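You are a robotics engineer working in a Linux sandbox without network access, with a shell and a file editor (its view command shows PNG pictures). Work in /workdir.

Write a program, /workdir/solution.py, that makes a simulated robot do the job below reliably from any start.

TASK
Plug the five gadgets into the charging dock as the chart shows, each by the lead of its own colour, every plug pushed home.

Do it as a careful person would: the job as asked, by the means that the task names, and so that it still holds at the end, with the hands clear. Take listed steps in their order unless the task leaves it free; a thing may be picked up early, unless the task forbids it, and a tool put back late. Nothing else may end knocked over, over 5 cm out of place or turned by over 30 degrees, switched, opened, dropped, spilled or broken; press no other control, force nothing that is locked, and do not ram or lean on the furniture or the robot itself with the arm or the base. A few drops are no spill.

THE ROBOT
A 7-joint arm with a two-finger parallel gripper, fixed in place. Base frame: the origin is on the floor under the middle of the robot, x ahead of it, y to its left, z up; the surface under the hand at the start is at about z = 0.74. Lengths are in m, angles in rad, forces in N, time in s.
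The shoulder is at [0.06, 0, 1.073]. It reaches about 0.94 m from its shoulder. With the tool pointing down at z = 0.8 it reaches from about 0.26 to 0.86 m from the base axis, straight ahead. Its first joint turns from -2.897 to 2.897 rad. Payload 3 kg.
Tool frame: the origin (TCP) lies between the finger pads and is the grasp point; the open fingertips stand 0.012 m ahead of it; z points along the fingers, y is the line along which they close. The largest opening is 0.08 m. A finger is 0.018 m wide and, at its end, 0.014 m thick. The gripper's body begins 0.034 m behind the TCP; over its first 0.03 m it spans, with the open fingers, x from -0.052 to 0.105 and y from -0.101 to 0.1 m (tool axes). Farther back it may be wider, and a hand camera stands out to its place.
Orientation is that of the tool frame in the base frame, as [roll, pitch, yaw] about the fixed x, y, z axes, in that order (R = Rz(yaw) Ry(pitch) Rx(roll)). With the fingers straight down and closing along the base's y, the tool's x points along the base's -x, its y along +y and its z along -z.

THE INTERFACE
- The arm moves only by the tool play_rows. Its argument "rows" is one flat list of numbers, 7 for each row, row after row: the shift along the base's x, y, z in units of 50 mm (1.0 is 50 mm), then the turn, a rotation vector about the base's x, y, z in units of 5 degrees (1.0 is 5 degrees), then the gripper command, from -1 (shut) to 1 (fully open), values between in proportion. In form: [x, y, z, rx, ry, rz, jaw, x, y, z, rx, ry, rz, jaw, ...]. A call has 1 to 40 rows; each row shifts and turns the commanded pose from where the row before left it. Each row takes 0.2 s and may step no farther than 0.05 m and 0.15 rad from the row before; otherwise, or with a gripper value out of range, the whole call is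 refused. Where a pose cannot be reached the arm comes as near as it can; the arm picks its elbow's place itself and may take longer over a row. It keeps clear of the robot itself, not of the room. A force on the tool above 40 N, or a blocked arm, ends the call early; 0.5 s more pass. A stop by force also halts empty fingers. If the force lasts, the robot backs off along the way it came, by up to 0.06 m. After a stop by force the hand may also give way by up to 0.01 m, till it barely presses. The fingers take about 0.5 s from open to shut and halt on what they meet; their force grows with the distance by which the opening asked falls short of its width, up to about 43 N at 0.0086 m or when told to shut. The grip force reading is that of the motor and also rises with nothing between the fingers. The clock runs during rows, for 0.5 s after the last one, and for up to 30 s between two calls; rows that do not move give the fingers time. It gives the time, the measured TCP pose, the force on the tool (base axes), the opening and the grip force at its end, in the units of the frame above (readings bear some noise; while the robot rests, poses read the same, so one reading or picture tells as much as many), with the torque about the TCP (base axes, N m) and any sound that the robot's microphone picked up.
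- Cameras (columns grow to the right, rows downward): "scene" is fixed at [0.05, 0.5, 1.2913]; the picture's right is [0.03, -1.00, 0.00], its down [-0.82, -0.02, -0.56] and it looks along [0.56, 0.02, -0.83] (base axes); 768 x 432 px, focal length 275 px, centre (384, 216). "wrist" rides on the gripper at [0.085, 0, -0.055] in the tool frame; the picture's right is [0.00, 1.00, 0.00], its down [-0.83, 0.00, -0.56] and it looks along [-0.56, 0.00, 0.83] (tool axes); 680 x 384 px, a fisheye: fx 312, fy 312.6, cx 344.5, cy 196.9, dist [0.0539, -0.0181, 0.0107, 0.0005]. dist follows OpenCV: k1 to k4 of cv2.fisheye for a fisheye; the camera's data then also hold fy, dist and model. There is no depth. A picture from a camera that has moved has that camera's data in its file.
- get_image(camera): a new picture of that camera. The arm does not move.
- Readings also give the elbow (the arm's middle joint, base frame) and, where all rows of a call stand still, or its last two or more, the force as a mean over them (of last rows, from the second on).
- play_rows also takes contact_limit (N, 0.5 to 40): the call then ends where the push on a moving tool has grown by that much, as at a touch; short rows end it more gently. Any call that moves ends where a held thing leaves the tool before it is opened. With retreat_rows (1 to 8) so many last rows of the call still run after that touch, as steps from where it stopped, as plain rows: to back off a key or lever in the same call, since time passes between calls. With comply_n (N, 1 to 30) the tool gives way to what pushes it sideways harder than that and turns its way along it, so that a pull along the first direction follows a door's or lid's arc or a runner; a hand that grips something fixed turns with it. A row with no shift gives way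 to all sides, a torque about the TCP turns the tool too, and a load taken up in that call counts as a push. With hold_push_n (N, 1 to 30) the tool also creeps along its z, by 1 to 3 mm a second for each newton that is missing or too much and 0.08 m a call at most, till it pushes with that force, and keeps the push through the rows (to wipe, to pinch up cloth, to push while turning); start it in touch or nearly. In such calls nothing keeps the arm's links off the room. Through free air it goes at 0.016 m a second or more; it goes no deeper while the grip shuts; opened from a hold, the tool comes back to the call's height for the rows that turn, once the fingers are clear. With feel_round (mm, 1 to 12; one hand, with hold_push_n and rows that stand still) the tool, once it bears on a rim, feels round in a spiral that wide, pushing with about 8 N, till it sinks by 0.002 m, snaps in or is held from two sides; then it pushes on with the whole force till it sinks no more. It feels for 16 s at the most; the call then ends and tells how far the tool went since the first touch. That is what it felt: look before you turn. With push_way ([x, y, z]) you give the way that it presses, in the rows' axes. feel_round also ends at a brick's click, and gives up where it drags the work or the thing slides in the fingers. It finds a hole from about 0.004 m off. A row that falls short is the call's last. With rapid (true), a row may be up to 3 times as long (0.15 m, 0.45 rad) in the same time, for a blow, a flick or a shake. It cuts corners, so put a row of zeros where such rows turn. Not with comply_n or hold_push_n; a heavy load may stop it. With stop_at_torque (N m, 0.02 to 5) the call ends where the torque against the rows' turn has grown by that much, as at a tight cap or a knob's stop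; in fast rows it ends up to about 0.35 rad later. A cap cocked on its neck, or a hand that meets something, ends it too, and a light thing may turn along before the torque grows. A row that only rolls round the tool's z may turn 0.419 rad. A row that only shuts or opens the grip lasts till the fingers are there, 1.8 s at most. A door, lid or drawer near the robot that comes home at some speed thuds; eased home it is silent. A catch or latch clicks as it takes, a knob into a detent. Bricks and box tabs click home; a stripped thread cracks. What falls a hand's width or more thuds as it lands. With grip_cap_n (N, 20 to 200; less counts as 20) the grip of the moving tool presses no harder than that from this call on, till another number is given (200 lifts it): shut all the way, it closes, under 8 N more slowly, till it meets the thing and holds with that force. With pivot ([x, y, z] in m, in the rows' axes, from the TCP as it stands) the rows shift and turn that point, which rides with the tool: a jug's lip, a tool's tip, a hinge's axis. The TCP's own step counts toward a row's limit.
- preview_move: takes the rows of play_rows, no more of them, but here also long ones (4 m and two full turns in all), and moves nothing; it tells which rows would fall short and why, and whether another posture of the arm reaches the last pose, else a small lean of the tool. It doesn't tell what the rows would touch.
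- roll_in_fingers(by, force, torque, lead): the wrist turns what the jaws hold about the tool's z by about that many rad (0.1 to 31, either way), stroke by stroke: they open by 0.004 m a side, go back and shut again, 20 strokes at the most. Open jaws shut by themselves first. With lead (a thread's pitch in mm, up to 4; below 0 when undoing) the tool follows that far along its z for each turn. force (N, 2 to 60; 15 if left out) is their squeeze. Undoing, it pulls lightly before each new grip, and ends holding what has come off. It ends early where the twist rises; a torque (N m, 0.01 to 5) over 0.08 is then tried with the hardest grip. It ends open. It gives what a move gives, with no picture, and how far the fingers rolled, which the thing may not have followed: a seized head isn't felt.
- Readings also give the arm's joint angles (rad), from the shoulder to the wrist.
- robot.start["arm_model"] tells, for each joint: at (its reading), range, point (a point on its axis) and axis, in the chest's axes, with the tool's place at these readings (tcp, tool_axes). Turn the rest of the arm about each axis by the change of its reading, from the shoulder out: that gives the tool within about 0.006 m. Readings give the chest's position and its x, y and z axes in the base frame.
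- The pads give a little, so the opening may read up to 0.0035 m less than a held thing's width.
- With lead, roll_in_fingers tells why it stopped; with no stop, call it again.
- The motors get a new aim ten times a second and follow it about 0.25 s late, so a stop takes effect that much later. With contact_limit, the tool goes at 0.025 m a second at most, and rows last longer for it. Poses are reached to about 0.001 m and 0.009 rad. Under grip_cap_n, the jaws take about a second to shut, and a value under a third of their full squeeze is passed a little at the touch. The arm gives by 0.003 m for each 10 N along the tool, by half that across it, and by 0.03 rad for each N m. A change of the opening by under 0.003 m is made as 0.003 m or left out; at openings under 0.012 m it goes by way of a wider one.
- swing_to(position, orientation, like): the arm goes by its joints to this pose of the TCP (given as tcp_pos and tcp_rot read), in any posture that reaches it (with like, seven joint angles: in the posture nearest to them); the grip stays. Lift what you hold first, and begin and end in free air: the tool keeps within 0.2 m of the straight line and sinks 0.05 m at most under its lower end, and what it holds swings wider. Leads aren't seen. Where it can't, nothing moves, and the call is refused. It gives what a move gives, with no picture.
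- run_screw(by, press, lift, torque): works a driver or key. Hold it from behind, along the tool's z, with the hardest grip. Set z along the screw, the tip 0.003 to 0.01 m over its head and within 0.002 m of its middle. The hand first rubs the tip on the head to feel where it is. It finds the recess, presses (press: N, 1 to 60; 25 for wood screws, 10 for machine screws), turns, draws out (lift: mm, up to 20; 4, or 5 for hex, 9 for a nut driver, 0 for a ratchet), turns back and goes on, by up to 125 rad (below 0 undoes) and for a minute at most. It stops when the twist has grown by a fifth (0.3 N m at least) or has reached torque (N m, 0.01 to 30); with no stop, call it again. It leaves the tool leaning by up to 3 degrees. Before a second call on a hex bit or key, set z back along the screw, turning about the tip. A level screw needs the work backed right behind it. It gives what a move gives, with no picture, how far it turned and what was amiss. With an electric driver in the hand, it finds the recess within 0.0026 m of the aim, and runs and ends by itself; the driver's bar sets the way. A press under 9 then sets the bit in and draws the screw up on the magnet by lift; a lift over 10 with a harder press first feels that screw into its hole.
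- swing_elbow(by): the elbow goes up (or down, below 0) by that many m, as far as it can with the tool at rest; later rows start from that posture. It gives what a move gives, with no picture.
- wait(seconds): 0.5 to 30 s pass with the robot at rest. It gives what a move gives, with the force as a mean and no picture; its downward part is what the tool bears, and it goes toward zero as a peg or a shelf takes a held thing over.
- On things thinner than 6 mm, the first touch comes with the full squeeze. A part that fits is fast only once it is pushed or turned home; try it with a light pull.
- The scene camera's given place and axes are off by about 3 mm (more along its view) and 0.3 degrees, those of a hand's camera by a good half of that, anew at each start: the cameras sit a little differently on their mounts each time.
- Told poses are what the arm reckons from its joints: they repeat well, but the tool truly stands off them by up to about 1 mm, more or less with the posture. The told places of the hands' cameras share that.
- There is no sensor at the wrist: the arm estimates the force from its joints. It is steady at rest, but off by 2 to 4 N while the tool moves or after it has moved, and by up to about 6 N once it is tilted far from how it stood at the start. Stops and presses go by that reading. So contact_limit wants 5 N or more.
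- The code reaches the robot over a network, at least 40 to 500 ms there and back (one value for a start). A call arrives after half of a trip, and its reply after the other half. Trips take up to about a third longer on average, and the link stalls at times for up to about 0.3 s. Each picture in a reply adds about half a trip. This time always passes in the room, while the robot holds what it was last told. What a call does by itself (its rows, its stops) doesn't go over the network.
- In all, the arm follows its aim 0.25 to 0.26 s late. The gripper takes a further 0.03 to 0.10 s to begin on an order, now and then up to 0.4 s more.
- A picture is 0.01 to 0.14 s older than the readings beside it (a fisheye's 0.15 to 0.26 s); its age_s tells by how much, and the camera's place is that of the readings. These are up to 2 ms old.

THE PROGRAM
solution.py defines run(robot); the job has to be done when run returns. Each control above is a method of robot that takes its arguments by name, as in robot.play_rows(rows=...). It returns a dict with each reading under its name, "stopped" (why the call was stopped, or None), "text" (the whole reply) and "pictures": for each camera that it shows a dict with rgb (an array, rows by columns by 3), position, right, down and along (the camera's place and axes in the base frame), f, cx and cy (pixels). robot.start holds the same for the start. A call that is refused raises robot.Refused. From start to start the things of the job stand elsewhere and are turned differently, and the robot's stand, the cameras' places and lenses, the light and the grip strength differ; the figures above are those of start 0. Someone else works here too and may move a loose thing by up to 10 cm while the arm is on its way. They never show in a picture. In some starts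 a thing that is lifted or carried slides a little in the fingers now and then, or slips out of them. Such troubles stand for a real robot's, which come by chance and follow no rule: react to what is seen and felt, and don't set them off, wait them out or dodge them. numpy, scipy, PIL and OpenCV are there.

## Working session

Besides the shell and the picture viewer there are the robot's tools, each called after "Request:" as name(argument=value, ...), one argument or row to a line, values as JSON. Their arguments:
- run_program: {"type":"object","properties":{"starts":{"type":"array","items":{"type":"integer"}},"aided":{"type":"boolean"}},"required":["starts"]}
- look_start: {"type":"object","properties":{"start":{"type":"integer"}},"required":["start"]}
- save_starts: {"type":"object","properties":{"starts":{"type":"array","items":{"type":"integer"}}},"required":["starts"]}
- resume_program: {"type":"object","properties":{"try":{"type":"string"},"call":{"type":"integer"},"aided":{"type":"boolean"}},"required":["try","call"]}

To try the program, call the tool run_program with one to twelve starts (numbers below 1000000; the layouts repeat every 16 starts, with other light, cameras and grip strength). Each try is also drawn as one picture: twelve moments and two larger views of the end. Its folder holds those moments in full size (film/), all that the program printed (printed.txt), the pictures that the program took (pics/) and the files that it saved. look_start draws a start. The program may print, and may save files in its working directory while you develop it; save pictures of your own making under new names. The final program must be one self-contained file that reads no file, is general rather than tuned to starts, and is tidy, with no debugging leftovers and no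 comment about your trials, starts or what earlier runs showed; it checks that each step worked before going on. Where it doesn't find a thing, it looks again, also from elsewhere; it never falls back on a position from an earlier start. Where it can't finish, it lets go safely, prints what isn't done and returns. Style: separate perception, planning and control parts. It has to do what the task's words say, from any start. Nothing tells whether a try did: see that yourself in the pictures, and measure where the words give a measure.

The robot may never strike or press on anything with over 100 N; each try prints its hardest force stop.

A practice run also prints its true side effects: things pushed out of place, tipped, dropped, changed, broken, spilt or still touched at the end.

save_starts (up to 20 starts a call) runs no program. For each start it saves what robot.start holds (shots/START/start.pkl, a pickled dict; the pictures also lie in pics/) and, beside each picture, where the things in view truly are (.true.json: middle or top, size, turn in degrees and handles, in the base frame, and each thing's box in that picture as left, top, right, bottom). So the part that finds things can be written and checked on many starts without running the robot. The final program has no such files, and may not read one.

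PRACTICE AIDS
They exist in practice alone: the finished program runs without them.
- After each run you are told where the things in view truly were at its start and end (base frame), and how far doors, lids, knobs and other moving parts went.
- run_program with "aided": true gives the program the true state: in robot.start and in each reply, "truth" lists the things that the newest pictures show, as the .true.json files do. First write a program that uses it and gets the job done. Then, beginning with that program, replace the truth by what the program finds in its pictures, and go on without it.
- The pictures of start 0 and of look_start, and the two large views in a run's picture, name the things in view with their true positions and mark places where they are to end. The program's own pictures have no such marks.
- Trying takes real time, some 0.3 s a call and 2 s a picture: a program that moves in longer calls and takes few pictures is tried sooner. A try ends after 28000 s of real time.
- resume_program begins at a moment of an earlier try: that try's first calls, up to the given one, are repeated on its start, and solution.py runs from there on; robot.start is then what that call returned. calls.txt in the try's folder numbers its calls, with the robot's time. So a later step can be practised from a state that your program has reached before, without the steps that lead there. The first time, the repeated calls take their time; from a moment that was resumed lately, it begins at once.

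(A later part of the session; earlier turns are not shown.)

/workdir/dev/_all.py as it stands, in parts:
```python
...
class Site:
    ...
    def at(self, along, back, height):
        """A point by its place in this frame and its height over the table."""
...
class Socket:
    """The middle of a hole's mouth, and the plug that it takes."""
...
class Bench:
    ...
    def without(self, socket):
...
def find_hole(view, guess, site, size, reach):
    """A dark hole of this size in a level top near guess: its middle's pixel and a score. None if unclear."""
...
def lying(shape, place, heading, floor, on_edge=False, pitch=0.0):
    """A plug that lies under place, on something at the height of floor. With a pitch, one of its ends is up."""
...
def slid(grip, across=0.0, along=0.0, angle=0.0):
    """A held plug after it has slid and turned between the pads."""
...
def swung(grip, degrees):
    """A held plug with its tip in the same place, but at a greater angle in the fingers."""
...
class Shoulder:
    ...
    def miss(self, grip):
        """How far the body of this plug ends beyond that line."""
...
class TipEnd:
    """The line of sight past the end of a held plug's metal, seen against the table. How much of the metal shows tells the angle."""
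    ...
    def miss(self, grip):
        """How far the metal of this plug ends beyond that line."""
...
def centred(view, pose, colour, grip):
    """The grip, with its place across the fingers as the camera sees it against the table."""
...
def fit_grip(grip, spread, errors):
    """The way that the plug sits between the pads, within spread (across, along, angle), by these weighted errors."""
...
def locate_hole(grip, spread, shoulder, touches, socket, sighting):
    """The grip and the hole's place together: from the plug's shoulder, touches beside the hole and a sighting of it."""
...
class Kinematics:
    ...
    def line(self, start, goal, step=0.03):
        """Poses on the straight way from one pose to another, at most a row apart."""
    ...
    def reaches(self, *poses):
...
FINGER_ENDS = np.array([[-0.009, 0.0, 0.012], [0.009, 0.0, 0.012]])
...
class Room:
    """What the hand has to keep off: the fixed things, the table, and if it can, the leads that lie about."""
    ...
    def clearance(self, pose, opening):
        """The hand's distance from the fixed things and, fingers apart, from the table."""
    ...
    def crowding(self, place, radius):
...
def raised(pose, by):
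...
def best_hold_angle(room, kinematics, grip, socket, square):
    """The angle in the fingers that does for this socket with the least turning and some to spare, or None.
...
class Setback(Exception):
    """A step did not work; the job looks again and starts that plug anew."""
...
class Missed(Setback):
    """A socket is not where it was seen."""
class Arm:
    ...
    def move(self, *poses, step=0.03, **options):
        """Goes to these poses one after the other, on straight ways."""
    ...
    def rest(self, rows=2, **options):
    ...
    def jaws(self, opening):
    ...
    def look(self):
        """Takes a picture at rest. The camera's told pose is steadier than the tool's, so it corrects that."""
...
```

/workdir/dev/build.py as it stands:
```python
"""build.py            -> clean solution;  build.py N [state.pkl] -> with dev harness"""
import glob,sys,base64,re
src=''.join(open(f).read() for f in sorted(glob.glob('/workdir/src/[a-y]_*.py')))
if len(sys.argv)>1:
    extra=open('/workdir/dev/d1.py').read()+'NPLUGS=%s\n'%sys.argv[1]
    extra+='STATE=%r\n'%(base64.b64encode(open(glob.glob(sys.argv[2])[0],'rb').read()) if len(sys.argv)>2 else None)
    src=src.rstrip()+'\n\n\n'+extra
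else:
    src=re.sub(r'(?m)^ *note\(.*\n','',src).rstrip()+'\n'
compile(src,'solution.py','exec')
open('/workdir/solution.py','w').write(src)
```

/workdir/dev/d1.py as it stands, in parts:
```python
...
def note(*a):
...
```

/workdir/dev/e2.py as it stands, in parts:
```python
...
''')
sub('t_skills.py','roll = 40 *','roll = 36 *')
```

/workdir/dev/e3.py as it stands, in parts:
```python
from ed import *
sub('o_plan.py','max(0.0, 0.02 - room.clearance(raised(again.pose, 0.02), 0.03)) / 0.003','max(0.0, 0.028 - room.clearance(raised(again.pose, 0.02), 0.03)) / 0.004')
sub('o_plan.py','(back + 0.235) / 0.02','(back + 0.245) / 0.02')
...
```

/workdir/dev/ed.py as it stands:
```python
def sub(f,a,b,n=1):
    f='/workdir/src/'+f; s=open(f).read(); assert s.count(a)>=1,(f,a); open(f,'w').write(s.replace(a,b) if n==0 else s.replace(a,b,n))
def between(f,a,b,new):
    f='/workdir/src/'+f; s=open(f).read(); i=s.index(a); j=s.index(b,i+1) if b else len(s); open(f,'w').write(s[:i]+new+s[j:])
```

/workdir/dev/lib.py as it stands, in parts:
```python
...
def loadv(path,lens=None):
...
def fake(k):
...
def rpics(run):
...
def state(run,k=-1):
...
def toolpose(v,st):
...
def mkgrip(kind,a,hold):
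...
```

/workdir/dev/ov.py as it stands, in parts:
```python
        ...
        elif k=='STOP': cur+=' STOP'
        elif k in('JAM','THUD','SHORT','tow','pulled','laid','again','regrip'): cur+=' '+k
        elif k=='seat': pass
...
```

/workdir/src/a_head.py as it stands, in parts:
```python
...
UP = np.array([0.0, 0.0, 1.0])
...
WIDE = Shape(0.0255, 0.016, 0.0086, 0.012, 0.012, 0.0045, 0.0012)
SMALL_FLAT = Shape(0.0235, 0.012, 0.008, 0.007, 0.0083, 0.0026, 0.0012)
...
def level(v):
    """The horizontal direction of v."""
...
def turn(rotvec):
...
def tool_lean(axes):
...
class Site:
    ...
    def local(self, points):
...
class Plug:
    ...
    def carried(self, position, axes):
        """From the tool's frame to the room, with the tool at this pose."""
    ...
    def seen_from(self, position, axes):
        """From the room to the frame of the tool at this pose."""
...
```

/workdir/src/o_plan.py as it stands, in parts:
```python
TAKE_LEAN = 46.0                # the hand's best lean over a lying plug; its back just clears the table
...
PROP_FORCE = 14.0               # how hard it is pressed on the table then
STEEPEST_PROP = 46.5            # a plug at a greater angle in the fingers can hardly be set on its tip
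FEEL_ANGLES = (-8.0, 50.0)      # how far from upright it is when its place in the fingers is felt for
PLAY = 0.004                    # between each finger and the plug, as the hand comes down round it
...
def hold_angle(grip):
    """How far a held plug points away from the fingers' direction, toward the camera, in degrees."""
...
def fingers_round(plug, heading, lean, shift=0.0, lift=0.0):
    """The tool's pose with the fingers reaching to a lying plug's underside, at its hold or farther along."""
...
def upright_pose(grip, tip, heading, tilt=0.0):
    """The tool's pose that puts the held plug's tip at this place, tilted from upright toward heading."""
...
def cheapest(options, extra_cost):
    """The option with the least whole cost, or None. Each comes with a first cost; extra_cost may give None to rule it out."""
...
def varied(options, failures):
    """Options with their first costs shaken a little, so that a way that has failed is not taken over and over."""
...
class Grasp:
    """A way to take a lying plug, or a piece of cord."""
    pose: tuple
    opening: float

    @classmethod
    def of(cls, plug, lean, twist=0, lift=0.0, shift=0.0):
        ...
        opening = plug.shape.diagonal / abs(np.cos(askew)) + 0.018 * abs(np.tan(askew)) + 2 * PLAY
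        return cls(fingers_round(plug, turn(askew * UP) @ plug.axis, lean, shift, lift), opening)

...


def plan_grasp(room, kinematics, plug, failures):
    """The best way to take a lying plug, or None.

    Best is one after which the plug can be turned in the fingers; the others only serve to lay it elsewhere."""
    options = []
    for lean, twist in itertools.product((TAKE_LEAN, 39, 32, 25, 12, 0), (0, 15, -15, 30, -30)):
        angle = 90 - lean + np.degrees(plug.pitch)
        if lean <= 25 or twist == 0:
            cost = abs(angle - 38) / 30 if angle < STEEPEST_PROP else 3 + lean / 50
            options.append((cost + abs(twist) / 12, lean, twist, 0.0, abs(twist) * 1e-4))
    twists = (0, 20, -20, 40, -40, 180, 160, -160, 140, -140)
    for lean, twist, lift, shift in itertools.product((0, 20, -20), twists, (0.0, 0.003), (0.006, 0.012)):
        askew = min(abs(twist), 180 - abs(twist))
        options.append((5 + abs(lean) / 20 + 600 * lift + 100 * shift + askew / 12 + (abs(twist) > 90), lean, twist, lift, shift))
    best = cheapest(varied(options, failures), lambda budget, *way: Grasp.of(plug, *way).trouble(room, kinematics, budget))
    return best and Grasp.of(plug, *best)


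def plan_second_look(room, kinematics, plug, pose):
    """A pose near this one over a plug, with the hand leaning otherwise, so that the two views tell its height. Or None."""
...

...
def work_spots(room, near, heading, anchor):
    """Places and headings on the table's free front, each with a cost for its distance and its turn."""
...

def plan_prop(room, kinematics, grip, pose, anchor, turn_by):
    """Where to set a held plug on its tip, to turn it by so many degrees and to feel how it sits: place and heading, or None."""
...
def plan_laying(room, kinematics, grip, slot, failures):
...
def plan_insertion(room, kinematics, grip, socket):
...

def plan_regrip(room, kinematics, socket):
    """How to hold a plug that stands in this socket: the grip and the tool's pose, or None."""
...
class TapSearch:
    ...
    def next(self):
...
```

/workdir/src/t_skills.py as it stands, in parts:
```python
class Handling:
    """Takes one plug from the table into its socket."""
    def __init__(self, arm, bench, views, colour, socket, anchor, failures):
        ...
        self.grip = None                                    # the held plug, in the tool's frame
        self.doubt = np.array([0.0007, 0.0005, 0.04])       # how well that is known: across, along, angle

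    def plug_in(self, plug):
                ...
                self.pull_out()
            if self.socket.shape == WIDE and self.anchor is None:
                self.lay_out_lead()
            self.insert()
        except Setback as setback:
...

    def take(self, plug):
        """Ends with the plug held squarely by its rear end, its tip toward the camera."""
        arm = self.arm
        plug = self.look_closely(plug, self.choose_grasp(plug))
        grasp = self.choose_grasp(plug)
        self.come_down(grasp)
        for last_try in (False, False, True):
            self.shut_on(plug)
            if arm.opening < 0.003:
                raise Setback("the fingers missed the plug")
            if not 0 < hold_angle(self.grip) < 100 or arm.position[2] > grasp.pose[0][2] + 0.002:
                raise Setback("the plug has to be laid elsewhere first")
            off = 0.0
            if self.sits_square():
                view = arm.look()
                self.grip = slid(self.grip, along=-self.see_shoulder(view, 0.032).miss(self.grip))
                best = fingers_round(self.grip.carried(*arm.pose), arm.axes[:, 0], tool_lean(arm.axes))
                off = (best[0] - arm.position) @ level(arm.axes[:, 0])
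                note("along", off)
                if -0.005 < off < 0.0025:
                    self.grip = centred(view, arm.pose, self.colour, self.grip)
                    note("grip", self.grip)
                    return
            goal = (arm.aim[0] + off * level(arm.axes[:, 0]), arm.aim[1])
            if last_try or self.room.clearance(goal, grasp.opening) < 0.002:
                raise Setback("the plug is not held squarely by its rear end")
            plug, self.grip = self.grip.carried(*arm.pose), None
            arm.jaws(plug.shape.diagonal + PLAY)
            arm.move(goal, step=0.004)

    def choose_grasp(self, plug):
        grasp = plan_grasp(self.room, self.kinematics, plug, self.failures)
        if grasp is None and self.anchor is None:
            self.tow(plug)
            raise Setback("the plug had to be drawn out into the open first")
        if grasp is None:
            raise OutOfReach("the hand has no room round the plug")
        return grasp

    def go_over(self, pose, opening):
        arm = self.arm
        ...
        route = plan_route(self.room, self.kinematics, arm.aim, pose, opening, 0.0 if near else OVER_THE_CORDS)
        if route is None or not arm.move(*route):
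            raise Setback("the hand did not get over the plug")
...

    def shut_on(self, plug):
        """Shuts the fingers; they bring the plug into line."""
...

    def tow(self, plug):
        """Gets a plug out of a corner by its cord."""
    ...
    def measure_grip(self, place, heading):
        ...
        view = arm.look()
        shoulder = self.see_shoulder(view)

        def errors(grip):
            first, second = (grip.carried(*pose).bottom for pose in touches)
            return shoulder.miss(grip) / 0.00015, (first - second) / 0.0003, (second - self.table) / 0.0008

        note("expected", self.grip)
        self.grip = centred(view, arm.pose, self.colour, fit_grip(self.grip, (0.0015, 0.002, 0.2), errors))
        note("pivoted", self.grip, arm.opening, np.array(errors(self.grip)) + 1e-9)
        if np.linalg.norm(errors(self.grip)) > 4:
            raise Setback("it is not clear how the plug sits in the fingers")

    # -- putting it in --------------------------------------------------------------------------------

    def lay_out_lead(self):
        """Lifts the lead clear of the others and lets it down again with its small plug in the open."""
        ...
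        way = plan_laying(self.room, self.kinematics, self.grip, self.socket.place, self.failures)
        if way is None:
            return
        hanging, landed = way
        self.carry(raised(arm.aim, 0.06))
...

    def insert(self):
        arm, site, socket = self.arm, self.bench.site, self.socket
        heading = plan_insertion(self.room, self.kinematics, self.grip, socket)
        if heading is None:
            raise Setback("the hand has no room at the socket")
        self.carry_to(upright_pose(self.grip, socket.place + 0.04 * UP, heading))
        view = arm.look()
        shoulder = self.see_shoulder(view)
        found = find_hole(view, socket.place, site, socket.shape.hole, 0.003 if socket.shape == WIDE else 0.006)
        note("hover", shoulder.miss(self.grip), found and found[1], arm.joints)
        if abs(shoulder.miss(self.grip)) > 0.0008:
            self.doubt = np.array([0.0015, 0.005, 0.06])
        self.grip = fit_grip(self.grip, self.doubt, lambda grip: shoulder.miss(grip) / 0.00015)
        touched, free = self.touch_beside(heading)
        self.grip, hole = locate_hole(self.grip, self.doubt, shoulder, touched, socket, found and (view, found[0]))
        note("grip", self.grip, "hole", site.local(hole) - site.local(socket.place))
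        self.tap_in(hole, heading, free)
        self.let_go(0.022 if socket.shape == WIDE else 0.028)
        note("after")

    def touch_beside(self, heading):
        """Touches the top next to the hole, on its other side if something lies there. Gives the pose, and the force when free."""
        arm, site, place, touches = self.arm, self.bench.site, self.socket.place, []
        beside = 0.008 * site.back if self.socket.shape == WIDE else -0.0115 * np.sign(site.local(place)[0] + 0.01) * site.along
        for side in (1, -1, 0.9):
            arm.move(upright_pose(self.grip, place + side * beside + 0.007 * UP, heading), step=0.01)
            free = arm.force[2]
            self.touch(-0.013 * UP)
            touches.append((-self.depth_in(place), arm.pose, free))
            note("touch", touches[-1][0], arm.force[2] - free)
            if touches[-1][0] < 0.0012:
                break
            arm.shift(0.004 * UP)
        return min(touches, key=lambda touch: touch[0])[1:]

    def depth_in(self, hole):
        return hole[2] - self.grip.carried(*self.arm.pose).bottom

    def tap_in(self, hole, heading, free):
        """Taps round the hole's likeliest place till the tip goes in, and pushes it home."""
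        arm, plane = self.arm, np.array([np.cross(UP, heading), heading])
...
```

```bash
cd /workdir/dev; cat > e18.py <<'EOF'
from ed import *
sub('o_plan.py','STEEPEST_PROP = 46.5            # a plug at a greater angle in the fingers can hardly be set on its tip\n',
 'PRESS_LIFT = 0.003              # how far a plug stands out under the fingers, so that it can be pressed flat\n')
sub('o_plan.py','''    pose: tuple
    opening: float
''','''    plug: Plug
    pose: tuple
    opening: float
''')
sub('o_plan.py','return cls(fingers_round(plug,','return cls(plug, fingers_round(plug,')
between('o_plan.py','def plan_grasp','def plan_second_look','''def plan_grasp(room, kinematics, plug, failures):
    """The best way to take a lying plug, or None.

    Best is the hand at its full lean, which lays the plug flat as it comes down. Taken more steeply, the plug has to be
    pressed flat afterwards; taken from its tip's side, it can only be laid elsewhere."""
    pitch, flat = np.degrees(plug.pitch), lying(plug.shape, plug.centre, plug.axis, plug.bottom, plug.on_edge)
    options = [(4.0 * (abs(pitch) > 8), flat, TAKE_LEAN)]
    for lean, twist, shift in itertools.product((25, 12, 0), (0, 15, -15, 30, -30), (0.0015, 0.007)):
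        cost = 1.5 + abs(lean - pitch - 28) / 20 + abs(twist) / 12 + 300 * shift
        options.append((cost, plug, lean, twist, PRESS_LIFT, shift + 0.009 * (lean == 0)))
    for lean, twist, shift in itertools.product((0, 20, -20), (0, 20, -20, 40, -40, 180, 160, -160, 140, -140), (0.006, 0.012)):
        cost = 7 + abs(lean) / 20 + 100 * shift + min(abs(twist), 180 - abs(twist)) / 12 + (abs(twist) > 90)
        options.append((cost, plug, lean, twist, PRESS_LIFT, shift))
    best = cheapest(varied(options, failures), lambda budget, *way: Grasp.of(*way).trouble(room, kinematics, budget))
    return best and Grasp.of(*best)


''')
sub('o_plan.py','''def plan_prop(room''','''def plan_flattening(room, kinematics, grip, pose, anchor):
    """Where to press a held plug flat on the table, with the hand at its full lean: the grasp that it ends in, or None."""
    def grasp(place, heading):
        return Grasp.of(lying(grip.shape, place, heading, room.site.table, grip.on_edge), TAKE_LEAN)

    def extra_cost(budget, place, heading):
        cost = room.crowding(place, 0.022) / 3
        trouble = grasp(place, heading).trouble(room, kinematics, budget - cost) if cost < budget else None
        return None if trouble is None else cost + trouble

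    spot = cheapest(work_spots(room, grip.carried(*pose).centre, pose[1][:, 0], anchor), extra_cost)
    return spot and grasp(*spot)


def plan_prop(room''')
sub('o_plan.py','''def plan_regrip(''','''def plan_leaning_touch(room, kinematics, grip, place, heading):
    """The tool's pose with the held plug's tip at this place and leaning as far as there is room for, or None."""
    for tilt in (45, 35, 25):
        pose = upright_pose(grip, place, heading, tilt)
        if room.clearance(pose, grip.across) > 0.003 and kinematics.reaches(pose, raised(pose, 0.012)):
            return pose
    return None


def plan_regrip(''')

f='t_skills.py'
sub(f,'''        self.doubt = np.array([0.0007, 0.0005, 0.04])       # how well that is known: across, along, angle
''','')
sub(f,'class Handling:','''# How far a plug may sit from where it is thought to, between the pads: across, along (m) and turned (rad).
JUST_FELT = np.array([0.0007, 0.0005, 0.04])
SINCE_MOVED = np.array([0.0015, 0.003, 0.15])
JUST_TURNED = np.array([0.0015, 0.002, 0.15])
PAD_GIVE = 5e-5                 # how far a plug moves along the pads for each newton on its tip


class Handling:''')
sub(f,'''            if self.socket.shape == WIDE and self.anchor is None:
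                self.lay_out_lead()
''','''            self.lay_out_lead(self.failures)
''')
between(f,'    def take(self, plug):','    def choose_grasp','''    def take(self, plug):
        """Ends with the plug flat under the leaning hand, held squarely by its rear end."""
        arm = self.arm
        plug = self.look_closely(plug, self.choose_grasp(plug))
        grasp = self.choose_grasp(plug)
        self.come_down(grasp)
        arm.jaws(0)
        self.take_note_of(grasp.plug)
        if not 0 < hold_angle(self.grip) < 100:
            raise Setback("the plug has to be laid elsewhere first")
        if tool_lean(arm.axes) > TAKE_LEAN - 3 and arm.position[2] < grasp.pose[0][2] + 0.002 and self.is_held_well():
            return
        grasp = plan_flattening(self.room, self.kinematics, self.grip, arm.pose, self.anchor)
        if grasp is None:
            raise Setback("there is no room to press the plug flat")
        self.carry_to(raised(grasp.pose, 0.012))
        for last_try in (False, False, False, True):
            self.press_flat(grasp)
            if self.is_held_well():
                return
            grasp = Grasp.of(self.grip.carried(*arm.pose), TAKE_LEAN)
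            if last_try or self.room.clearance(grasp.pose, grasp.opening) < 0.002:
                raise Setback("the plug is not held squarely by its rear end")
            arm.jaws(self.grip.shape.diagonal + PLAY)
            arm.move(raised(grasp.pose, PRESS_LIFT + 0.001), step=0.004)
            arm.jaws(0)

    def press_flat(self, grasp):
        """Presses the plug on the table with a light grip, so that it turns and slides till the fingers are down too."""
        self.arm.rest(2, grip_cap_n=20)
        self.arm.move(raised(grasp.pose, -0.007), step=0.002)
        note("pressed", self.arm.position[2] - grasp.pose[0][2], self.arm.force, self.arm.opening)
        self.arm.move(grasp.pose, step=0.002, grip_cap_n=200)
        self.take_note_of(grasp.plug)

    def take_note_of(self, plug):
        """Works out how this plug sits now that the fingers have shut on it and brought it into line."""
        arm = self.arm
        if arm.opening < 0.003:
            raise Setback("the fingers missed the plug")
        middle = plug.centre - ((plug.centre - arm.position) @ arm.axes[:, 1]) * arm.axes[:, 1]
        heading = arm.axes[:, 0] * np.sign(level(arm.axes[:, 0]) @ plug.axis)
        self.grip = lying(plug.shape, middle, heading, plug.bottom, plug.on_edge, plug.pitch).seen_from(*arm.pose)
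        self.sits_square()
        self.grip.centre += (self.grip.height - plug.height) / 2 * arm.axes[2]
        note("shut", self.grip, tool_lean(arm.axes), arm.opening, arm.squeeze)

    def is_held_well(self):
        """Looks where along the fingers the plug sits, and tells whether it is held squarely by its rear end."""
        arm, view = self.arm, self.arm.look()
        self.grip = slid(self.grip, along=-self.see_shoulder(view, 0.032).miss(self.grip))
        self.grip = centred(view, arm.pose, self.colour, self.grip)
        off = (Grasp.of(self.grip.carried(*arm.pose), TAKE_LEAN).pose[0] - arm.position) @ level(arm.axes[:, 0])
        note("along", off, self.grip)
        return self.sits_square() and -0.004 < off < 0.0025

''')
between(f,'    def shut_on(self, plug):','    def tow(','')
sub(f,'''        if route is None or not arm.move(*route):''','''        if route is None or not (arm.move(*route[:-1]) and arm.move(pose, step=0.015)):''')
between(f,'''        shoulder = self.see_shoulder(view)

        def errors(grip):''','''    # -- putting it in''','''        shoulder = self.see_shoulder(view)
        tip_end = TipEnd(view, arm.pose, slid(self.grip, along=-shoulder.miss(self.grip)))

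        def errors(grip):
            first, second = (grip.carried(*pose).bottom for pose in touches)
            metal = np.arcsinh((tip_end.miss(grip) - shoulder.miss(grip)) / 0.00017)
            return shoulder.miss(grip) / 0.00015, metal, (first - second) / 0.0003, (second - self.table) / 0.0008

        note("expected", self.grip)
        self.grip = centred(view, arm.pose, self.colour, fit_grip(self.grip, JUST_TURNED, errors))
        note("pivoted", self.grip, arm.opening, np.array(errors(self.grip)) + 1e-9)
        if np.linalg.norm(errors(self.grip)) > 4.5:
            raise Setback("it is not clear how the plug sits in the fingers")

''')
between(f,'    def lay_out_lead(self):','''        if way is None:''','''    def lay_out_lead(self, failures):
        """Lifts a loose lead clear of the others and lets it down again with its small plug in the open."""
        arm, heading = self.arm, self.bench.site.heading(0)
        way = self.anchor is None and plan_laying(self.room, self.kinematics, self.grip, self.socket.place, failures)
''')
sub(f,'''        if way is None:
            return
        hanging''','''        if not way:
            return
        hanging''')
between(f,'    def insert(self):',None,'''    def insert(self):
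        """Taps the plug into its socket. Where that fails, its grip is felt for anew and it is tried at another slant."""
        for tries, slant in enumerate((0, 3, -7)):
            heading = plan_insertion(self.room, self.kinematics, self.grip, self.socket)
            if heading is None:
                raise Setback("the hand has no room at the socket")
            hole, free = self.feel_for_hole(heading, careful=tries > 0)
            if hole is None:
                self.lay_out_lead(self.failures + tries + 3)
                continue
            self.grip = swung(self.grip, slant)
            if self.tap_in(hole, heading, free):
                self.let_go(0.022 if self.socket.shape == WIDE else 0.028)
                note("after")
                return
        raise Missed("the plug did not go into the hole")

    def feel_for_hole(self, heading, careful):
        """Finds the hole's place, None if a cord lies on it, and the force on the free tool; corrects the grip.

        To be careful is to feel with a leaning plug too. That is also done if the plug is seen to have moved in the fingers."""
        arm, site, socket = self.arm, self.bench.site, self.socket
        self.carry_to(upright_pose(self.grip, socket.place + 0.04 * UP, heading))
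        view = arm.look()
        shoulder = self.see_shoulder(view)
        found = find_hole(view, socket.place, site, socket.shape.hole, 0.003 if socket.shape == WIDE else 0.006)
        note("hover", shoulder.miss(self.grip), found and found[1], arm.joints)
        careful |= abs(shoulder.miss(self.grip)) > (0.00035 if socket.shape == WIDE else 0.0008)
        spread = SINCE_MOVED if careful else JUST_FELT
        self.grip = fit_grip(self.grip, spread, lambda grip: shoulder.miss(grip) / 0.00015)
        for side in (1, -1, 0.9):
            place = socket.place + side * self.beside_hole()
            free, touches = self.touch_top(upright_pose(self.grip, place, heading)), [arm.pose]
            note("touch", -self.depth_in(place), arm.force[2] - free)
            if self.depth_in(place) > -0.0018:
                break
        else:
            return None, free
        leaning = careful and plan_leaning_touch(self.room, self.kinematics, self.grip,
                                                 socket.place - 0.016 * site.back if socket.shape == WIDE else place, heading)
        if leaning:
            self.touch_top(leaning)
            touches.append(arm.pose)
            note("leaning", tool_lean(arm.axes), -self.depth_in(place))
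        self.grip, hole = locate_hole(self.grip, spread, shoulder, touches, socket, found and (view, found[0]))
        note("grip", self.grip, "hole", site.local(hole) - site.local(socket.place))
        return hole, free

    def beside_hole(self):
        """The way from the hole to a flat part of the top next to it."""
        site = self.bench.site
        if self.socket.shape == WIDE:
            return 0.008 * site.back
        return -0.0115 * np.sign(site.local(self.socket.place)[0] + 0.01) * site.along

    def touch_top(self, pose):
        """Comes down toward this pose till the plug touches. Gives the upward force on the free tool."""
        arm, over = self.arm, raised(pose, 0.008)
        arm.move(raised(arm.aim, 0.006 * (arm.aim[0][2] < over[0][2] + 0.01)), over, step=0.01)
        free = arm.force[2]
        self.touch(-0.016 * UP)
        return free

    def depth_in(self, hole):
        return hole[2] - self.grip.carried(*self.arm.pose).bottom

    def tap_in(self, hole, heading, free):
        """Taps round the hole's likeliest place till the tip goes in, and pushes it home. False if it does not."""
        arm, plane, shape = self.arm, np.array([np.cross(UP, heading), heading]), self.socket.shape
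        search = TapSearch((0.0005, 0.0007) if shape == WIDE else (0.0008, 0.0009), (0.0005, 0.001))
        stray, top, snaps = np.zeros(2), 0.0, arm.snaps

        def lower(offset, height):
            """Comes down at this offset from the hole; gives the offset that the tip has in fact."""
            pose = upright_pose(self.grip, hole + (offset - stray) @ plane, heading)
            up = (arm.aim[0] + (pose[0][2] + 0.004 - arm.aim[0][2]) * UP, arm.aim[1])
            arm.move(up, raised(pose, 0.004), step=0.006)
            arm.move(raised(pose, height), step=0.002)
            return plane @ (self.grip.carried(*arm.pose).tip - hole)

        def sunk():
            return self.depth_in(hole) - PAD_GIVE * (arm.force[2] - free)

        stray = lower(np.zeros(2), 0.001)
        for _ in range(7):
            aim = search.next()
            offset = lower(aim, -0.003)
            if sunk() > top + 0.00025:
                arm.shift(-0.003 * UP, step=0.002)
            note("tap", aim, offset, self.depth_in(hole), arm.force[2] - free)
            if sunk() > top + (0.0003 if shape == SMALL_FLAT else 0.0018):
                top = sunk()
                if self.push_home(hole, free, snaps):
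                    return True
                if self.depth_in(hole) > SHALLOW:
                    return self.stays_stuck(hole)
            top = min(top, sunk())
            search.missed(offset)
            stray = stray + 0.6 * (offset - aim)
        arm.shift(0.01 * UP)
        return False

    def push_home(self, hole, free, snaps):
        """Pushes straight down till the plug snaps in; False if it does not.

        Where it sticks, it is rocked about its tip, first the way it gave, and then pushed harder."""
        arm, column, shape = self.arm, self.arm.position, self.grip.shape
        rocks, side, last, hardest = iter((5, -10, 14, -18, 9)), None, 0.0, 21
        for _ in range(50):
            depth, push, snapped = self.depth_in(hole), arm.force[2] - free, arm.snaps > snaps
            note("push", depth, push, snapped, arm.position - column, arm.force)
            if snapped and push > 15:
                note("home", depth, push, snapped)
                return True
            if not snapped and (depth > shape.tip + 0.007 or (shape == WIDE and push > 13 and depth < 0.0042)):
                break
            if not snapped and (push > hardest or (push > 17 and depth < min(last + 0.0003, shape.tip - 0.004))):
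                note("JAM", depth, push, (arm.position - column) @ arm.axes[:, :2])
                if (side and depth < SHALLOW) or (angle := next(rocks, None)) is None:
                    break
                side = side or np.copysign(1, (column - arm.position) @ level(arm.axes[:, 0]))
                swing, tip = turn(np.radians(side * angle) * arm.axes[:, 1]), self.grip.carried(*arm.pose).tip
                arm.move((tip + swing @ (arm.position - tip) - 0.004 * UP, swing @ arm.aim[1]), step=0.001)
                column, hardest = arm.position, min(hardest + 4, 29)
            else:
                arm.shift(0.5 * (column - arm.position) * (1, 1, 0) - np.clip((33 - push) / 4000, 0.0015, 0.004) * UP, step=0.002)
            last = depth
        return False

    def stays_stuck(self, hole):
        """Draws the plug just out of the hole. If the gadget comes along, it is set back with the plug in it."""
        arm, shape, pushed = self.arm, self.socket.shape, self.arm.aim
        arm.move(raised(arm.pose, min(self.depth_in(hole), shape.tip) + 0.01), step=0.003)
        if shape == WIDE or find_hole(arm.look(), hole, self.bench.site, shape.hole, 0.004):
            return False
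        note("stuck")
        arm.move(pushed, step=0.003, contact_limit=25)
        return True


''')
sub(f,'PAD_GIVE = 5e-5 ','SHALLOW = 0.0025                # a tip that goes no deeper has not got past the mouth of its hole\nPAD_GIVE = 5e-5 ')
EOF
python3 e18.py && python3 build.py 2 && sed -i "s/for k in('JAM'/for k in('JAM'/" ov.py && python3 - <<'EOF'
s=open('/workdir/dev/ov.py').read()
s=s.replace("elif k=='shut': cur+=' |%s %s'%(re.findall(r'a=(-?\\d+)',r)[0],re.findall(r'([\\d.]+)mm',r)[-1])","elif k=='shut': cur+=' |%s %s'%(re.findall(r'a=(-?\\d+)',r)[0],re.findall(r'([\\d.]+)mm',r)[-1])\n        elif k=='pressed': cur+=' P'\n        elif k=='along': cur+='(%s)'%r.split('mm')[0]\n        elif k=='leaning': cur+='L'")
s=s.replace("'again','regrip')","'again','regrip','stuck')")
open('/workdir/dev/ov.py','w').write(s)
EOF
cat t28.py; grep -n "lay_out_lead" ../src/*.py
```

```text
from lib import *
import _all,time
_all.note=lambda *a:None
for lay in (1,3,10,13,15):
  b,k=fake(lay); s=b.site; room=Room(b)
  out=[]
  for n in (-0.11,-0.13,-0.15):
   for p in (0,-12,-20):
    pl=lying(SMALL_FLAT,s.at(-0.0,n,0),s.heading(10),s.table,False,np.radians(p)); gr=plan_grasp(room,k,pl,0); grip=pl.seen_from(*gr.pose)
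    w=best_hold_angle(room,k,grip,b.sockets['green'],False); sp=plan_prop(room,k,grip,gr.pose,s.slot(1),w-hold_angle(grip))
    out.append((n,p,round(tool_lean(gr.pose[1])),round(hold_angle(grip)),w,sp is not None))
  print(lay,out)
  g=mkgrip('W',26,[-7,0,8]); w=plan_laying(room,k,g,s.slot(1),0); print(s.local(w[0][0]),k.solve(*w[0]),k.solve(*w[1]))
b,k=fake(1); room=Room(b); s=b.site
for kind in 'W','s','sE','r':
  print(kind,[a for a in range(40,56) if plan_prop(room,k,mkgrip(kind,a,[-6.5,0,8.5]),(s.at(0,-.15,0.01),tool_axes(s.heading(0),40)),None,26-a)])
g=mkgrip('WE',65,[-6,0,6]); p=plan_put_down(room,k,g,(s.at(0,-.15,0.01),tool_axes(s.heading(0),40)),None,40,0); print(s.local(p[0]),g.carried(*p).bottom-s.table)
../src/t_skills.py:26:            self.lay_out_lead(self.failures)
../src/t_skills.py:315:    def lay_out_lead(self, failures):
../src/t_skills.py:338:                self.lay_out_lead(self.failures + tries + 3)
```

```bash
cd /workdir/dev; cat > t38.py <<'EOF'
from lib import *
import _all,time
_all.note=lambda *a:None
hd=lambda s,x: round(np.degrees(np.arctan2(x@s.along,-x@s.back)))
for lay in (1,3,10,13,15):
  b,k=fake(lay); s=b.site; b.seated=[Socket(s.slot(i),WIDE) for i in range(1,6)]; room=Room(b)
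  for d,slot,col in ((-0.03,1,'green'),(0.03,3,'blue'),(0.12,5,'pink')):
    t=time.time()
    pl=lying(SMALL_FLAT,s.at(d,-0.115,0),s.heading(10),s.table,False,np.radians(-16)); gr=plan_grasp(room,k,pl,0); grip=gr.plug.seen_from(*gr.pose)
    fl=plan_flattening(room,k,grip,gr.pose,s.slot(slot)); g2=fl.plug.seen_from(*fl.pose)
    w=best_hold_angle(room,k,g2,b.sockets[col],False); sp=plan_prop(room,k,g2,fl.pose,s.slot(slot),w-hold_angle(g2))
    print(lay,d,'lean',round(tool_lean(gr.pose[1])),'a',round(hold_angle(grip)),'flat',s.local(fl.plug.centre),hd(s,fl.plug.axis),'want',w,'prop',sp and (s.local(sp[0]),hd(s,sp[1])),round(time.time()-t,1))
  g=mkgrip('W',26,[-7,0,10])
  print('  lean touch',[ (p:=plan_leaning_touch(Room(b.without(Socket(s.slot(i),WIDE))),k,g,s.slot(i)-0.016*s.back,s.heading(0))) and round(tool_lean(p[1])+26) for i in range(1,6)],
     [(p:=plan_leaning_touch(room,k,mkgrip('s',26,[-7,0,10]),x.place+0.0115*s.along,s.heading(0))) and round(tool_lean(p[1])+26) for x in b.sockets.values()])
EOF
python3 t38.py; python3 build.py 4
```

```text
1 -0.03 lean 12 a 62 flat [-0.02  -0.15   0.004] 0 want 26 prop (array([-0.02, -0.15,  0.  ]), 60) 1.5
1 0.03 lean 12 a 62 flat [ 0.04  -0.15   0.004] 0 want 26 prop (array([ 0.04, -0.15,  0.  ]), 60) 1.7
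1 0.12 lean 12 a 62 flat [ 0.12  -0.15   0.004] 15 want 26 prop (array([ 0.12, -0.15,  0.  ]), 45) 0.7
  lean touch [35, 35, 35, 35, 35] [35, 45, 45, 45, 45]
3 -0.03 lean 12 a 62 flat [-0.02  -0.15   0.004] 0 want 26 prop (array([-0.02, -0.15,  0.  ]), -15) 0.5
3 0.03 lean 12 a 62 flat [ 0.04  -0.15   0.004] 0 want 26 prop (array([ 0.04, -0.15,  0.  ]), -15) 0.6
3 0.12 lean 12 a 62 flat [ 0.12  -0.15   0.004] 15 want 26 prop (array([ 0.12, -0.13,  0.  ]), 15) 0.5
  lean touch [35, 35, 35, 35, 35] [None, 25, 25, 25, 25]
10 -0.03 lean 12 a 62 flat [-0.02  -0.15   0.004] 0 want 26 prop (array([-0.02, -0.15,  0.  ]), 60) 1.6
10 0.03 lean 12 a 62 flat [ 0.04  -0.15   0.004] 0 want 26 prop (array([ 0.04, -0.15,  0.  ]), 60) 1.6
10 0.12 lean 12 a 62 flat [ 0.12  -0.15   0.004] 15 want 26 prop (array([ 0.12, -0.15,  0.  ]), 45) 0.7
  lean touch [35, 35, 35, 35, 35] [45, 45, 45, 45, 45]
13 -0.03 lean 12 a 62 flat [-0.02  -0.15   0.004] 0 want 26 prop (array([-0.02, -0.15,  0.  ]), 45) 1.1
13 0.03 lean 12 a 62 flat [ 0.04  -0.15   0.004] 0 want 26 prop (array([ 0.04, -0.15,  0.  ]), 30) 0.8
13 0.12 lean 12 a 62 flat [ 0.12  -0.15   0.004] 15 want 26 prop (array([ 0.12, -0.15,  0.  ]), 15) 0.4
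  lean touch [35, 35, 35, 35, 35] [45, 45, 45, 45, 45]
15 -0.03 lean 12 a 62 flat [-0.02  -0.15   0.004] 0 want 26 prop (array([-0.02, -0.15,  0.  ]), 30) 0.7
15 0.03 lean 12 a 62 flat [ 0.04  -0.15   0.004] 0 want 26 prop (array([ 0.06, -0.15,  0.  ]), 15) 0.7
15 0.12 lean 12 a 62 flat [ 0.12  -0.15   0.004] 0 want 26 prop (array([ 0.12, -0.15,  0.  ]), 15) 0.5
  lean touch [35, 35, 35, 35, 35] [45, 45, 45, 45, 45]
```

Request:
run_program(
  starts=[19],
  aided=true,
)

```text
start 19: the program ran to its end; ended at 451 s after 273 calls; force stops 0; side effects: none; picture: runs/045_start19/film.png
truly, at the start (base frame, m): red lead middle [0.26, 0.772, 0.743]; wide red plug middle [0.338, 0.696, 0.745], turned 150.0 degrees; small red plug middle [0.365, 0.714, 0.745], turned -17.0 degrees; green lead middle [0.583, 0.291, 0.742]; wide green plug middle [0.488, 0.358, 0.744], turned 161.0 degrees; small green plug middle [0.519, 0.386, 0.744], turned 101.0 degrees; blue lead middle [0.213, 0.603, 0.742]; wide blue plug middle [0.284, 0.512, 0.744], turned 42.0 degrees; small blue plug middle [0.311, 0.544, 0.744], turned -42.0 degrees; pink lead middle [0.258, 0.699, 0.743]; wide pink plug middle [0.314, 0.591, 0.744], turned -14.0 degrees; small pink plug middle [0.339, 0.627, 0.744], turned -75.0 degrees; yellow lead middle [0.514, 0.407, 0.742]; wide yellow plug middle [0.41, 0.452, 0.744], turned 155.0 degrees; small yellow plug middle [0.451, 0.462, 0.744], turned 86.0 degrees; pocket torch middle [0.639, 0.517, 0.804], turned -45.0 degrees
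truly, at the end (base frame, m): red lead middle [0.26, 0.772, 0.743]; wide red plug middle [0.338, 0.696, 0.745], turned 150.0 degrees; small red plug middle [0.365, 0.714, 0.745], turned -17.0 degrees; green lead middle [0.496, 0.632, 0.82]; wide green plug middle [0.425, 0.62, 0.786], turned 45.0 degrees; small green plug middle [0.474, 0.683, 0.846], turned 44.0 degrees; blue lead middle [0.438, 0.574, 0.793]; wide blue plug middle [0.473, 0.572, 0.786], turned 45.0 degrees; small blue plug middle [0.322, 0.465, 0.746], turned -70.0 degrees; pink lead middle [0.258, 0.699, 0.743]; wide pink plug middle [0.314, 0.591, 0.744], turned -14.0 degrees; small pink plug middle [0.339, 0.627, 0.744], turned -75.0 degrees; yellow lead middle [0.514, 0.407, 0.742]; wide yellow plug middle [0.41, 0.452, 0.744], turned -21.0 degrees; small yellow plug middle [0.451, 0.462, 0.744], turned 90.0 degrees; pocket speaker middle [0.474, 0.683, 0.79], turned -45.0 degrees
Stopped: dev limit
Not done: the wide red plug is not in its socket.
Not done: the small red plug is not in its socket.
Not done: the small blue plug is not in its socket.
Not done: the wide pink plug is not in its socket.
Not done: the small pink plug is not in its socket.
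Not done: the wide yellow plug is not in its socket.
Not done: the small yellow plug is not in its socket.
seated 3 attempts 5
```

```bash
cd /workdir/dev; python3 ov.py 045; python3 st4.py 045; ./sl 045 80 275 150 | grep -v -e truth -e stroked | head -90
```

```text
== 045_start19
26p7 green W [163 -140] hd-91 >W p0 |44 15.1(-0.0) ~25 laid H.. HOME
87p14 green s [-16 -119] hd7 >s p-18 |60 10.9 P |44 11.4(-0.0) ~41 H.. HOME
148p21 blue W [-92 -176] hd94 >W p0 |44 15.0(1.5) ~27 laid H. JAM JAM HOME
217p30 blue s [-1 -124] hd3 >s p-9 |56 11.2 P |44 11.2(1.4) !249 nothing was touched again
19 W25/28 m-0.1 t3 n2 | s41/43 m-0.1 t3 n2 | W27/25 m-0.0 t2 n1
[80 p12] after
[87 p14] next green s [-16.9 -119.1 4. ] hd7 p-0 m0.08
[94 p16] over s [-17.4 -119.1 7.4] hd14 p-18 m0.03 25.05 21.5mm
[97 p16] down -0.7mm 11.86 21.5mm
[98 p16] shut s a=60.2 yaw=0.0 hold[-8.9 -0. 10.5] tip[15.1 0. 24.3] 11.86 10.9mm 38.90
[101 p16] pressed 3.0mm [-6.4 -8.9 31.2] 11.4mm
[102 p16] shut s a=44.0 yaw=-0.1 hold[-5.1 0. 10.4] tip[14.2 -0. 30.4] 46.01 11.4mm 38.80
[104 p17] along -0.0mm s a=44.0 yaw=-0.1 hold[-6.2 -0.2 9.3] tip[13.1 -0.2 29.3]
[106 p17] touch -1.9mm
[123 p18] expected s a=26.0 yaw=-0.1 hold[-7.1 -0.2 9.9] tip[5.1 -0.2 34.9]
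[123 p18] pivoted s a=41.4 yaw=-0.1 hold[-6.8 -0.2 7.7] tip[11.5 -0.2 28.5] 11.5mm [-0.1 0.2 -0.2 -1. ]
[126 p19] hover -0.1mm 0.84 [1.1 0.8 -0.2 1.6 -0.7 0.1 0.9]
[128 p19] touch -0.7mm 0.70
[128 p19] grip s a=41.3 yaw=-0.1 hold[-6.7 -0.2 7.6] tip[11.6 -0.2 28.5] hole [0.5 1.1 -0.6]
[132 p19] tap [-0. -0.] [-0.3 0.9] 0.4mm 4.70
[135 p19] tap [-0. -0.6] [-0.4 -1. ] 0.9mm 8.00
[135 p19] push 0.9mm 8.00 False [0. 0. 0.] [-2.6 -1.5 7.6]
[136 p19] push 1.2mm 13.80 False [0.5 0.1 -0.4] [-3.3 -3.7 13.4]
[137 p19] push 3.5mm 16.90 False [0.4 0. -2.7] [-2.6 -3.3 16.5]
[138 p19] push 6.7mm 16.60 True [0.3 0.2 -5.9] [-1.1 -2.3 16.2]
[138 p19] home 6.7mm 16.60 True
[141 p19] after
[148 p21] next blue W [-92.8 -176.8 4.3] hd94 p-0 m0.05
[155 p23] over W [-91.6 -176.7 4.3] hd94 p0 m0.05 45.95 25.3mm
[158 p23] down 0.3mm 46.01 25.3mm
[159 p23] shut W a=44.1 yaw=-0.2 hold[-5.8 0. 10.3] tip[17.7 -0.1 34.5] 45.89 15.0mm 39.20
[161 p24] along 1.5mm W a=44.1 yaw=-0.2 hold[-5.4 0.2 10.7] tip[18.1 0. 34.9]
[163 p24] touch -0.7mm
[179 p25] expected W a=26.0 yaw=-0.2 hold[-6.3 0.2 11.3] tip[8.5 0. 41.7]
[179 p25] pivoted W a=27.6 yaw=-0.2 hold[-7.5 0. 9.5] tip[8.1 -0.1 39.4] 15.1mm [-0.2 -0.3 -0.6 -1.1]
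[182 p25] hanging [-0.1 -238.7 419.7]
[183 p25] laid
[186 p26] hover -0.0mm 0.95 [0.9 0.6 -0. 1.9 -0.5 0.1 0.6]
[188 p26] touch 0.0mm -1.50
[188 p26] grip W a=27.7 yaw=-0.2 hold[-7.4 0. 9.4] tip[8.2 -0.1 39.3] hole [0.5 0.4 0.1]
[193 p26] tap [-0. -0.] [0.2 0.3] 4.1mm 3.50
[193 p26] push 4.1mm 3.50 False [0. 0. 0.] [0.6 -0.4 3.7]
[194 p26] push 5.9mm 7.50 False [-0.2 -0.1 -1.8] [-0.4 -1.9 7.7]
[195 p26] push 7.7mm 11.60 False [0.2 0.6 -3.6] [0. -2.4 11.8]
[196 p26] push 7.7mm 17.20 False [0.2 0.6 -3.7] [0.1 -3.6 17.4]
[196 p26] JAM 7.7mm 17.20 [1.3 0.3]
[198 p27] push 8.6mm 5.20 False [0. 0. 0.] [-2.4 -5. 5.4]
[199 p27] push 8.6mm 13.10 False [0. 0. 0.] [-4.5 -8.1 13.3]
[200 p27] push 8.7mm 20.00 False [0. 0. -0.1] [-5.8 -11.3 20.2]
[201 p27] push 9.1mm 23.90 False [0.4 0.3 -0.6] [-6. -11.4 24.1]
[202 p27] push 9.8mm 26.10 False [0.4 0.4 -1.3] [-5.2 -10.8 26.3]
[202 p27] JAM 9.8mm 26.10 [0. -0.]
[204 p28] push 12.8mm -0.60 True [0. 0. 0.] [7.6 7. -0.4]
[205 p28] push 12.8mm 6.70 True [0. 0. -0.1] [5.7 4.5 6.9]
[206 p28] push 12.7mm 14.10 True [0.1 0. -0.1] [4.4 2.1 14.3]
[207 p28] push 13.0mm 20.20 True [0.1 0.1 -0.5] [3.2 0. 20.4]
[207 p28] home 13.0mm 20.20 True
[210 p28] after
[217 p30] next blue s [-1.8 -124.1 4. ] hd3 p0 m0.07
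[224 p32] over s [-2. -124.3 5.8] hd7 p-9 m0.04 24.95 21.5mm
[227 p32] down -0.3mm 24.98 26.8mm
[228 p32] shut s a=56.0 yaw=-0.2 hold[-9.9 0. 10.2] tip[13.1 -0.1 25.7] 24.98 11.2mm 38.60
[231 p32] pressed 1.4mm [-5.4 -6.3 23.8] 11.5mm
[232 p32] shut s a=44.3 yaw=-0.2 hold[-6.2 0. 11.4] tip[13.2 -0.1 31.3] 45.67 11.2mm 38.40
[234 p33] along 1.4mm s a=44.3 yaw=-0.2 hold[-6.2 -0.2 11.4] tip[13.2 -0.3 31.2]
[236 p33] touch -2.2mm
[249 p33] SETBACK nothing was touched
[272 p39] again blue [0.3 0.3 -0.1]
```

```bash
cd /workdir/dev; ./sl 045 96 124 170; ./sl 045 226 252 170; python3 last.py 045 3 16 17 18 33 34 35
```

```text
[97 p16] down -0.7mm 11.86 21.5mm
[98 p16] shut s a=60.2 yaw=0.0 hold[-8.9 -0. 10.5] tip[15.1 0. 24.3] 11.86 10.9mm 38.90
[101 p16] pressed 3.0mm [-6.4 -8.9 31.2] 11.4mm
[102 p16] shut s a=44.0 yaw=-0.1 hold[-5.1 0. 10.4] tip[14.2 -0. 30.4] 46.01 11.4mm 38.80
[104 p17] truth hold~ [0.9 -0.9 13.7] site [-19.9 -167.4 6.1] tilt 99 yaw -122.00 lean 46.01
[104 p17] along -0.0mm s a=44.0 yaw=-0.1 hold[-6.2 -0.2 9.3] tip[13.1 -0.2 29.3]
[106 p17] touch -1.9mm
[111 p17] stroked [4.6 6. 11.8]
[113 p17] stroked [6.1 5.8 13.3]
[114 p17] stroked [4.8 3.7 13.2]
[123 p18] truth hold~ [-1.9 -1.4 14. ] site [-39.1 -135.6 18.1] tilt 68 yaw 47.00 lean 24.01
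[123 p18] expected s a=26.0 yaw=-0.1 hold[-7.1 -0.2 9.9] tip[5.1 -0.2 34.9]
[123 p18] pivoted s a=41.4 yaw=-0.1 hold[-6.8 -0.2 7.7] tip[11.5 -0.2 28.5] 11.5mm [-0.1 0.2 -0.2 -1. ]
[227 p32] down -0.3mm 24.98 26.8mm
[228 p32] shut s a=56.0 yaw=-0.2 hold[-9.9 0. 10.2] tip[13.1 -0.1 25.7] 24.98 11.2mm 38.60
[231 p32] pressed 1.4mm [-5.4 -6.3 23.8] 11.5mm
[232 p32] shut s a=44.3 yaw=-0.2 hold[-6.2 0. 11.4] tip[13.2 -0.1 31.3] 45.67 11.2mm 38.40
[234 p33] truth hold~ [0.7 -1.2 15.6] site [21.1 -168.8 6.1] tilt 102 yaw 61.00 lean 45.78
[234 p33] along 1.4mm s a=44.3 yaw=-0.2 hold[-6.2 -0.2 11.4] tip[13.2 -0.3 31.2]
[236 p33] touch -2.2mm
[241 p33] stroked [5.3 3.9 12.9]
[242 p33] stroked [6.1 4.3 12.1]
[243 p33] stroked [7.2 4. 12.6]
[249 p33] SETBACK nothing was touched
[250 p34] truth hold~ [0.3 -1. 14. ] site [23.9 -157.5 7.1] tilt 84 yaw -150.00 lean 23.84
[251 p35] truth hold~ [0.3 -1. 14. ] site [23.9 -157.5 7.1] tilt 84 yaw -150.00 lean 23.84
```

View /workdir/dev/a.png

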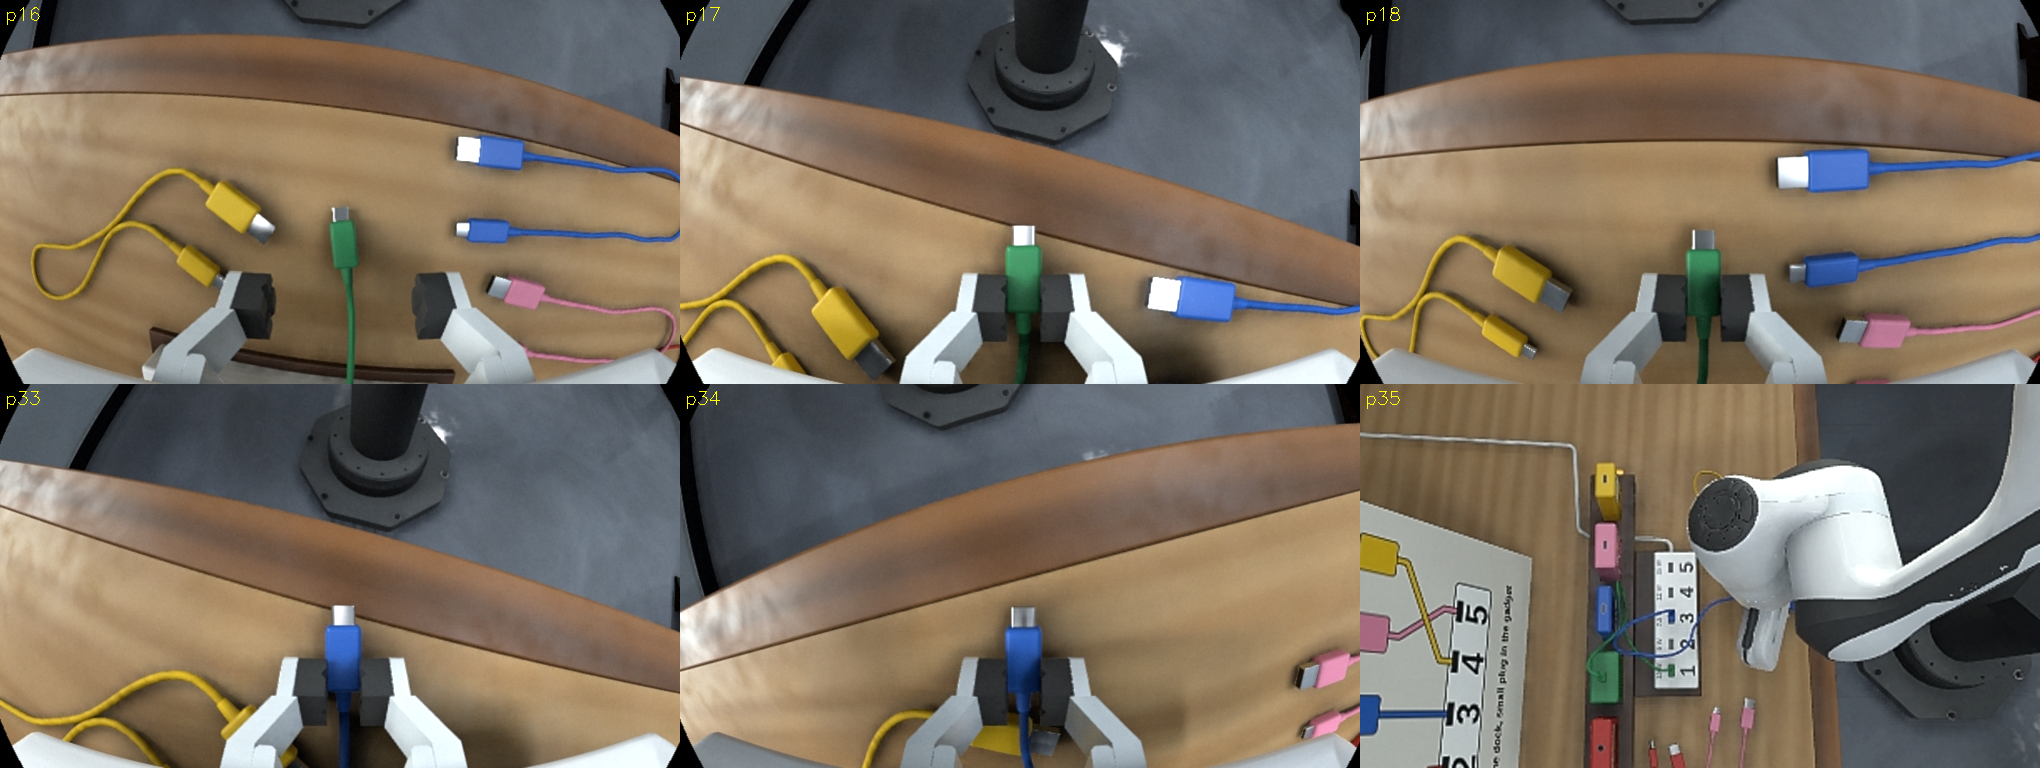

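```bash
cd /workdir/runs/045_start19; sed -n '98,108p' calls.txt | cut -c1-420; cd ../../dev; cat > t39.py <<'EOF'
from lib import *
st,b,lens,kin=state('045'); P=rpics('045')
for p in (17,24,33):
    v=loadv(P[p],lens); pos,ax=toolpose(v,st); print(b.site.local(pos)*1000,tool_lean(ax),b.site.local(pos+ax@FINGER_ENDS[0])*1000, b.site.table)
EOF
python3 t39.py
```

```text
98 161.5 s play_rows
99 166.0 s play_rows
100 167.1 s play_rows
101 169.7 s play_rows
102 171.2 s play_rows
103 172.0 s play_rows
104 172.2 s get_image
105 177.2 s play_rows
106 179.0 s play_rows
107 180.3 s play_rows
108 181.5 s play_rows
[ -23.9569 -157.6878   14.9472] 45.99393356093991 [ -23.3675 -159.9924    0.137 ] 0.7399125760570284
[-104.2832 -177.4811   15.2683] 45.93309173135424 [-101.9233 -177.3581    0.4556] 0.7399125760570284
[  16.9662 -157.6082   16.2403] 45.73109929684723 [  17.5257 -159.8507    1.4194] 0.7399125760570284
```

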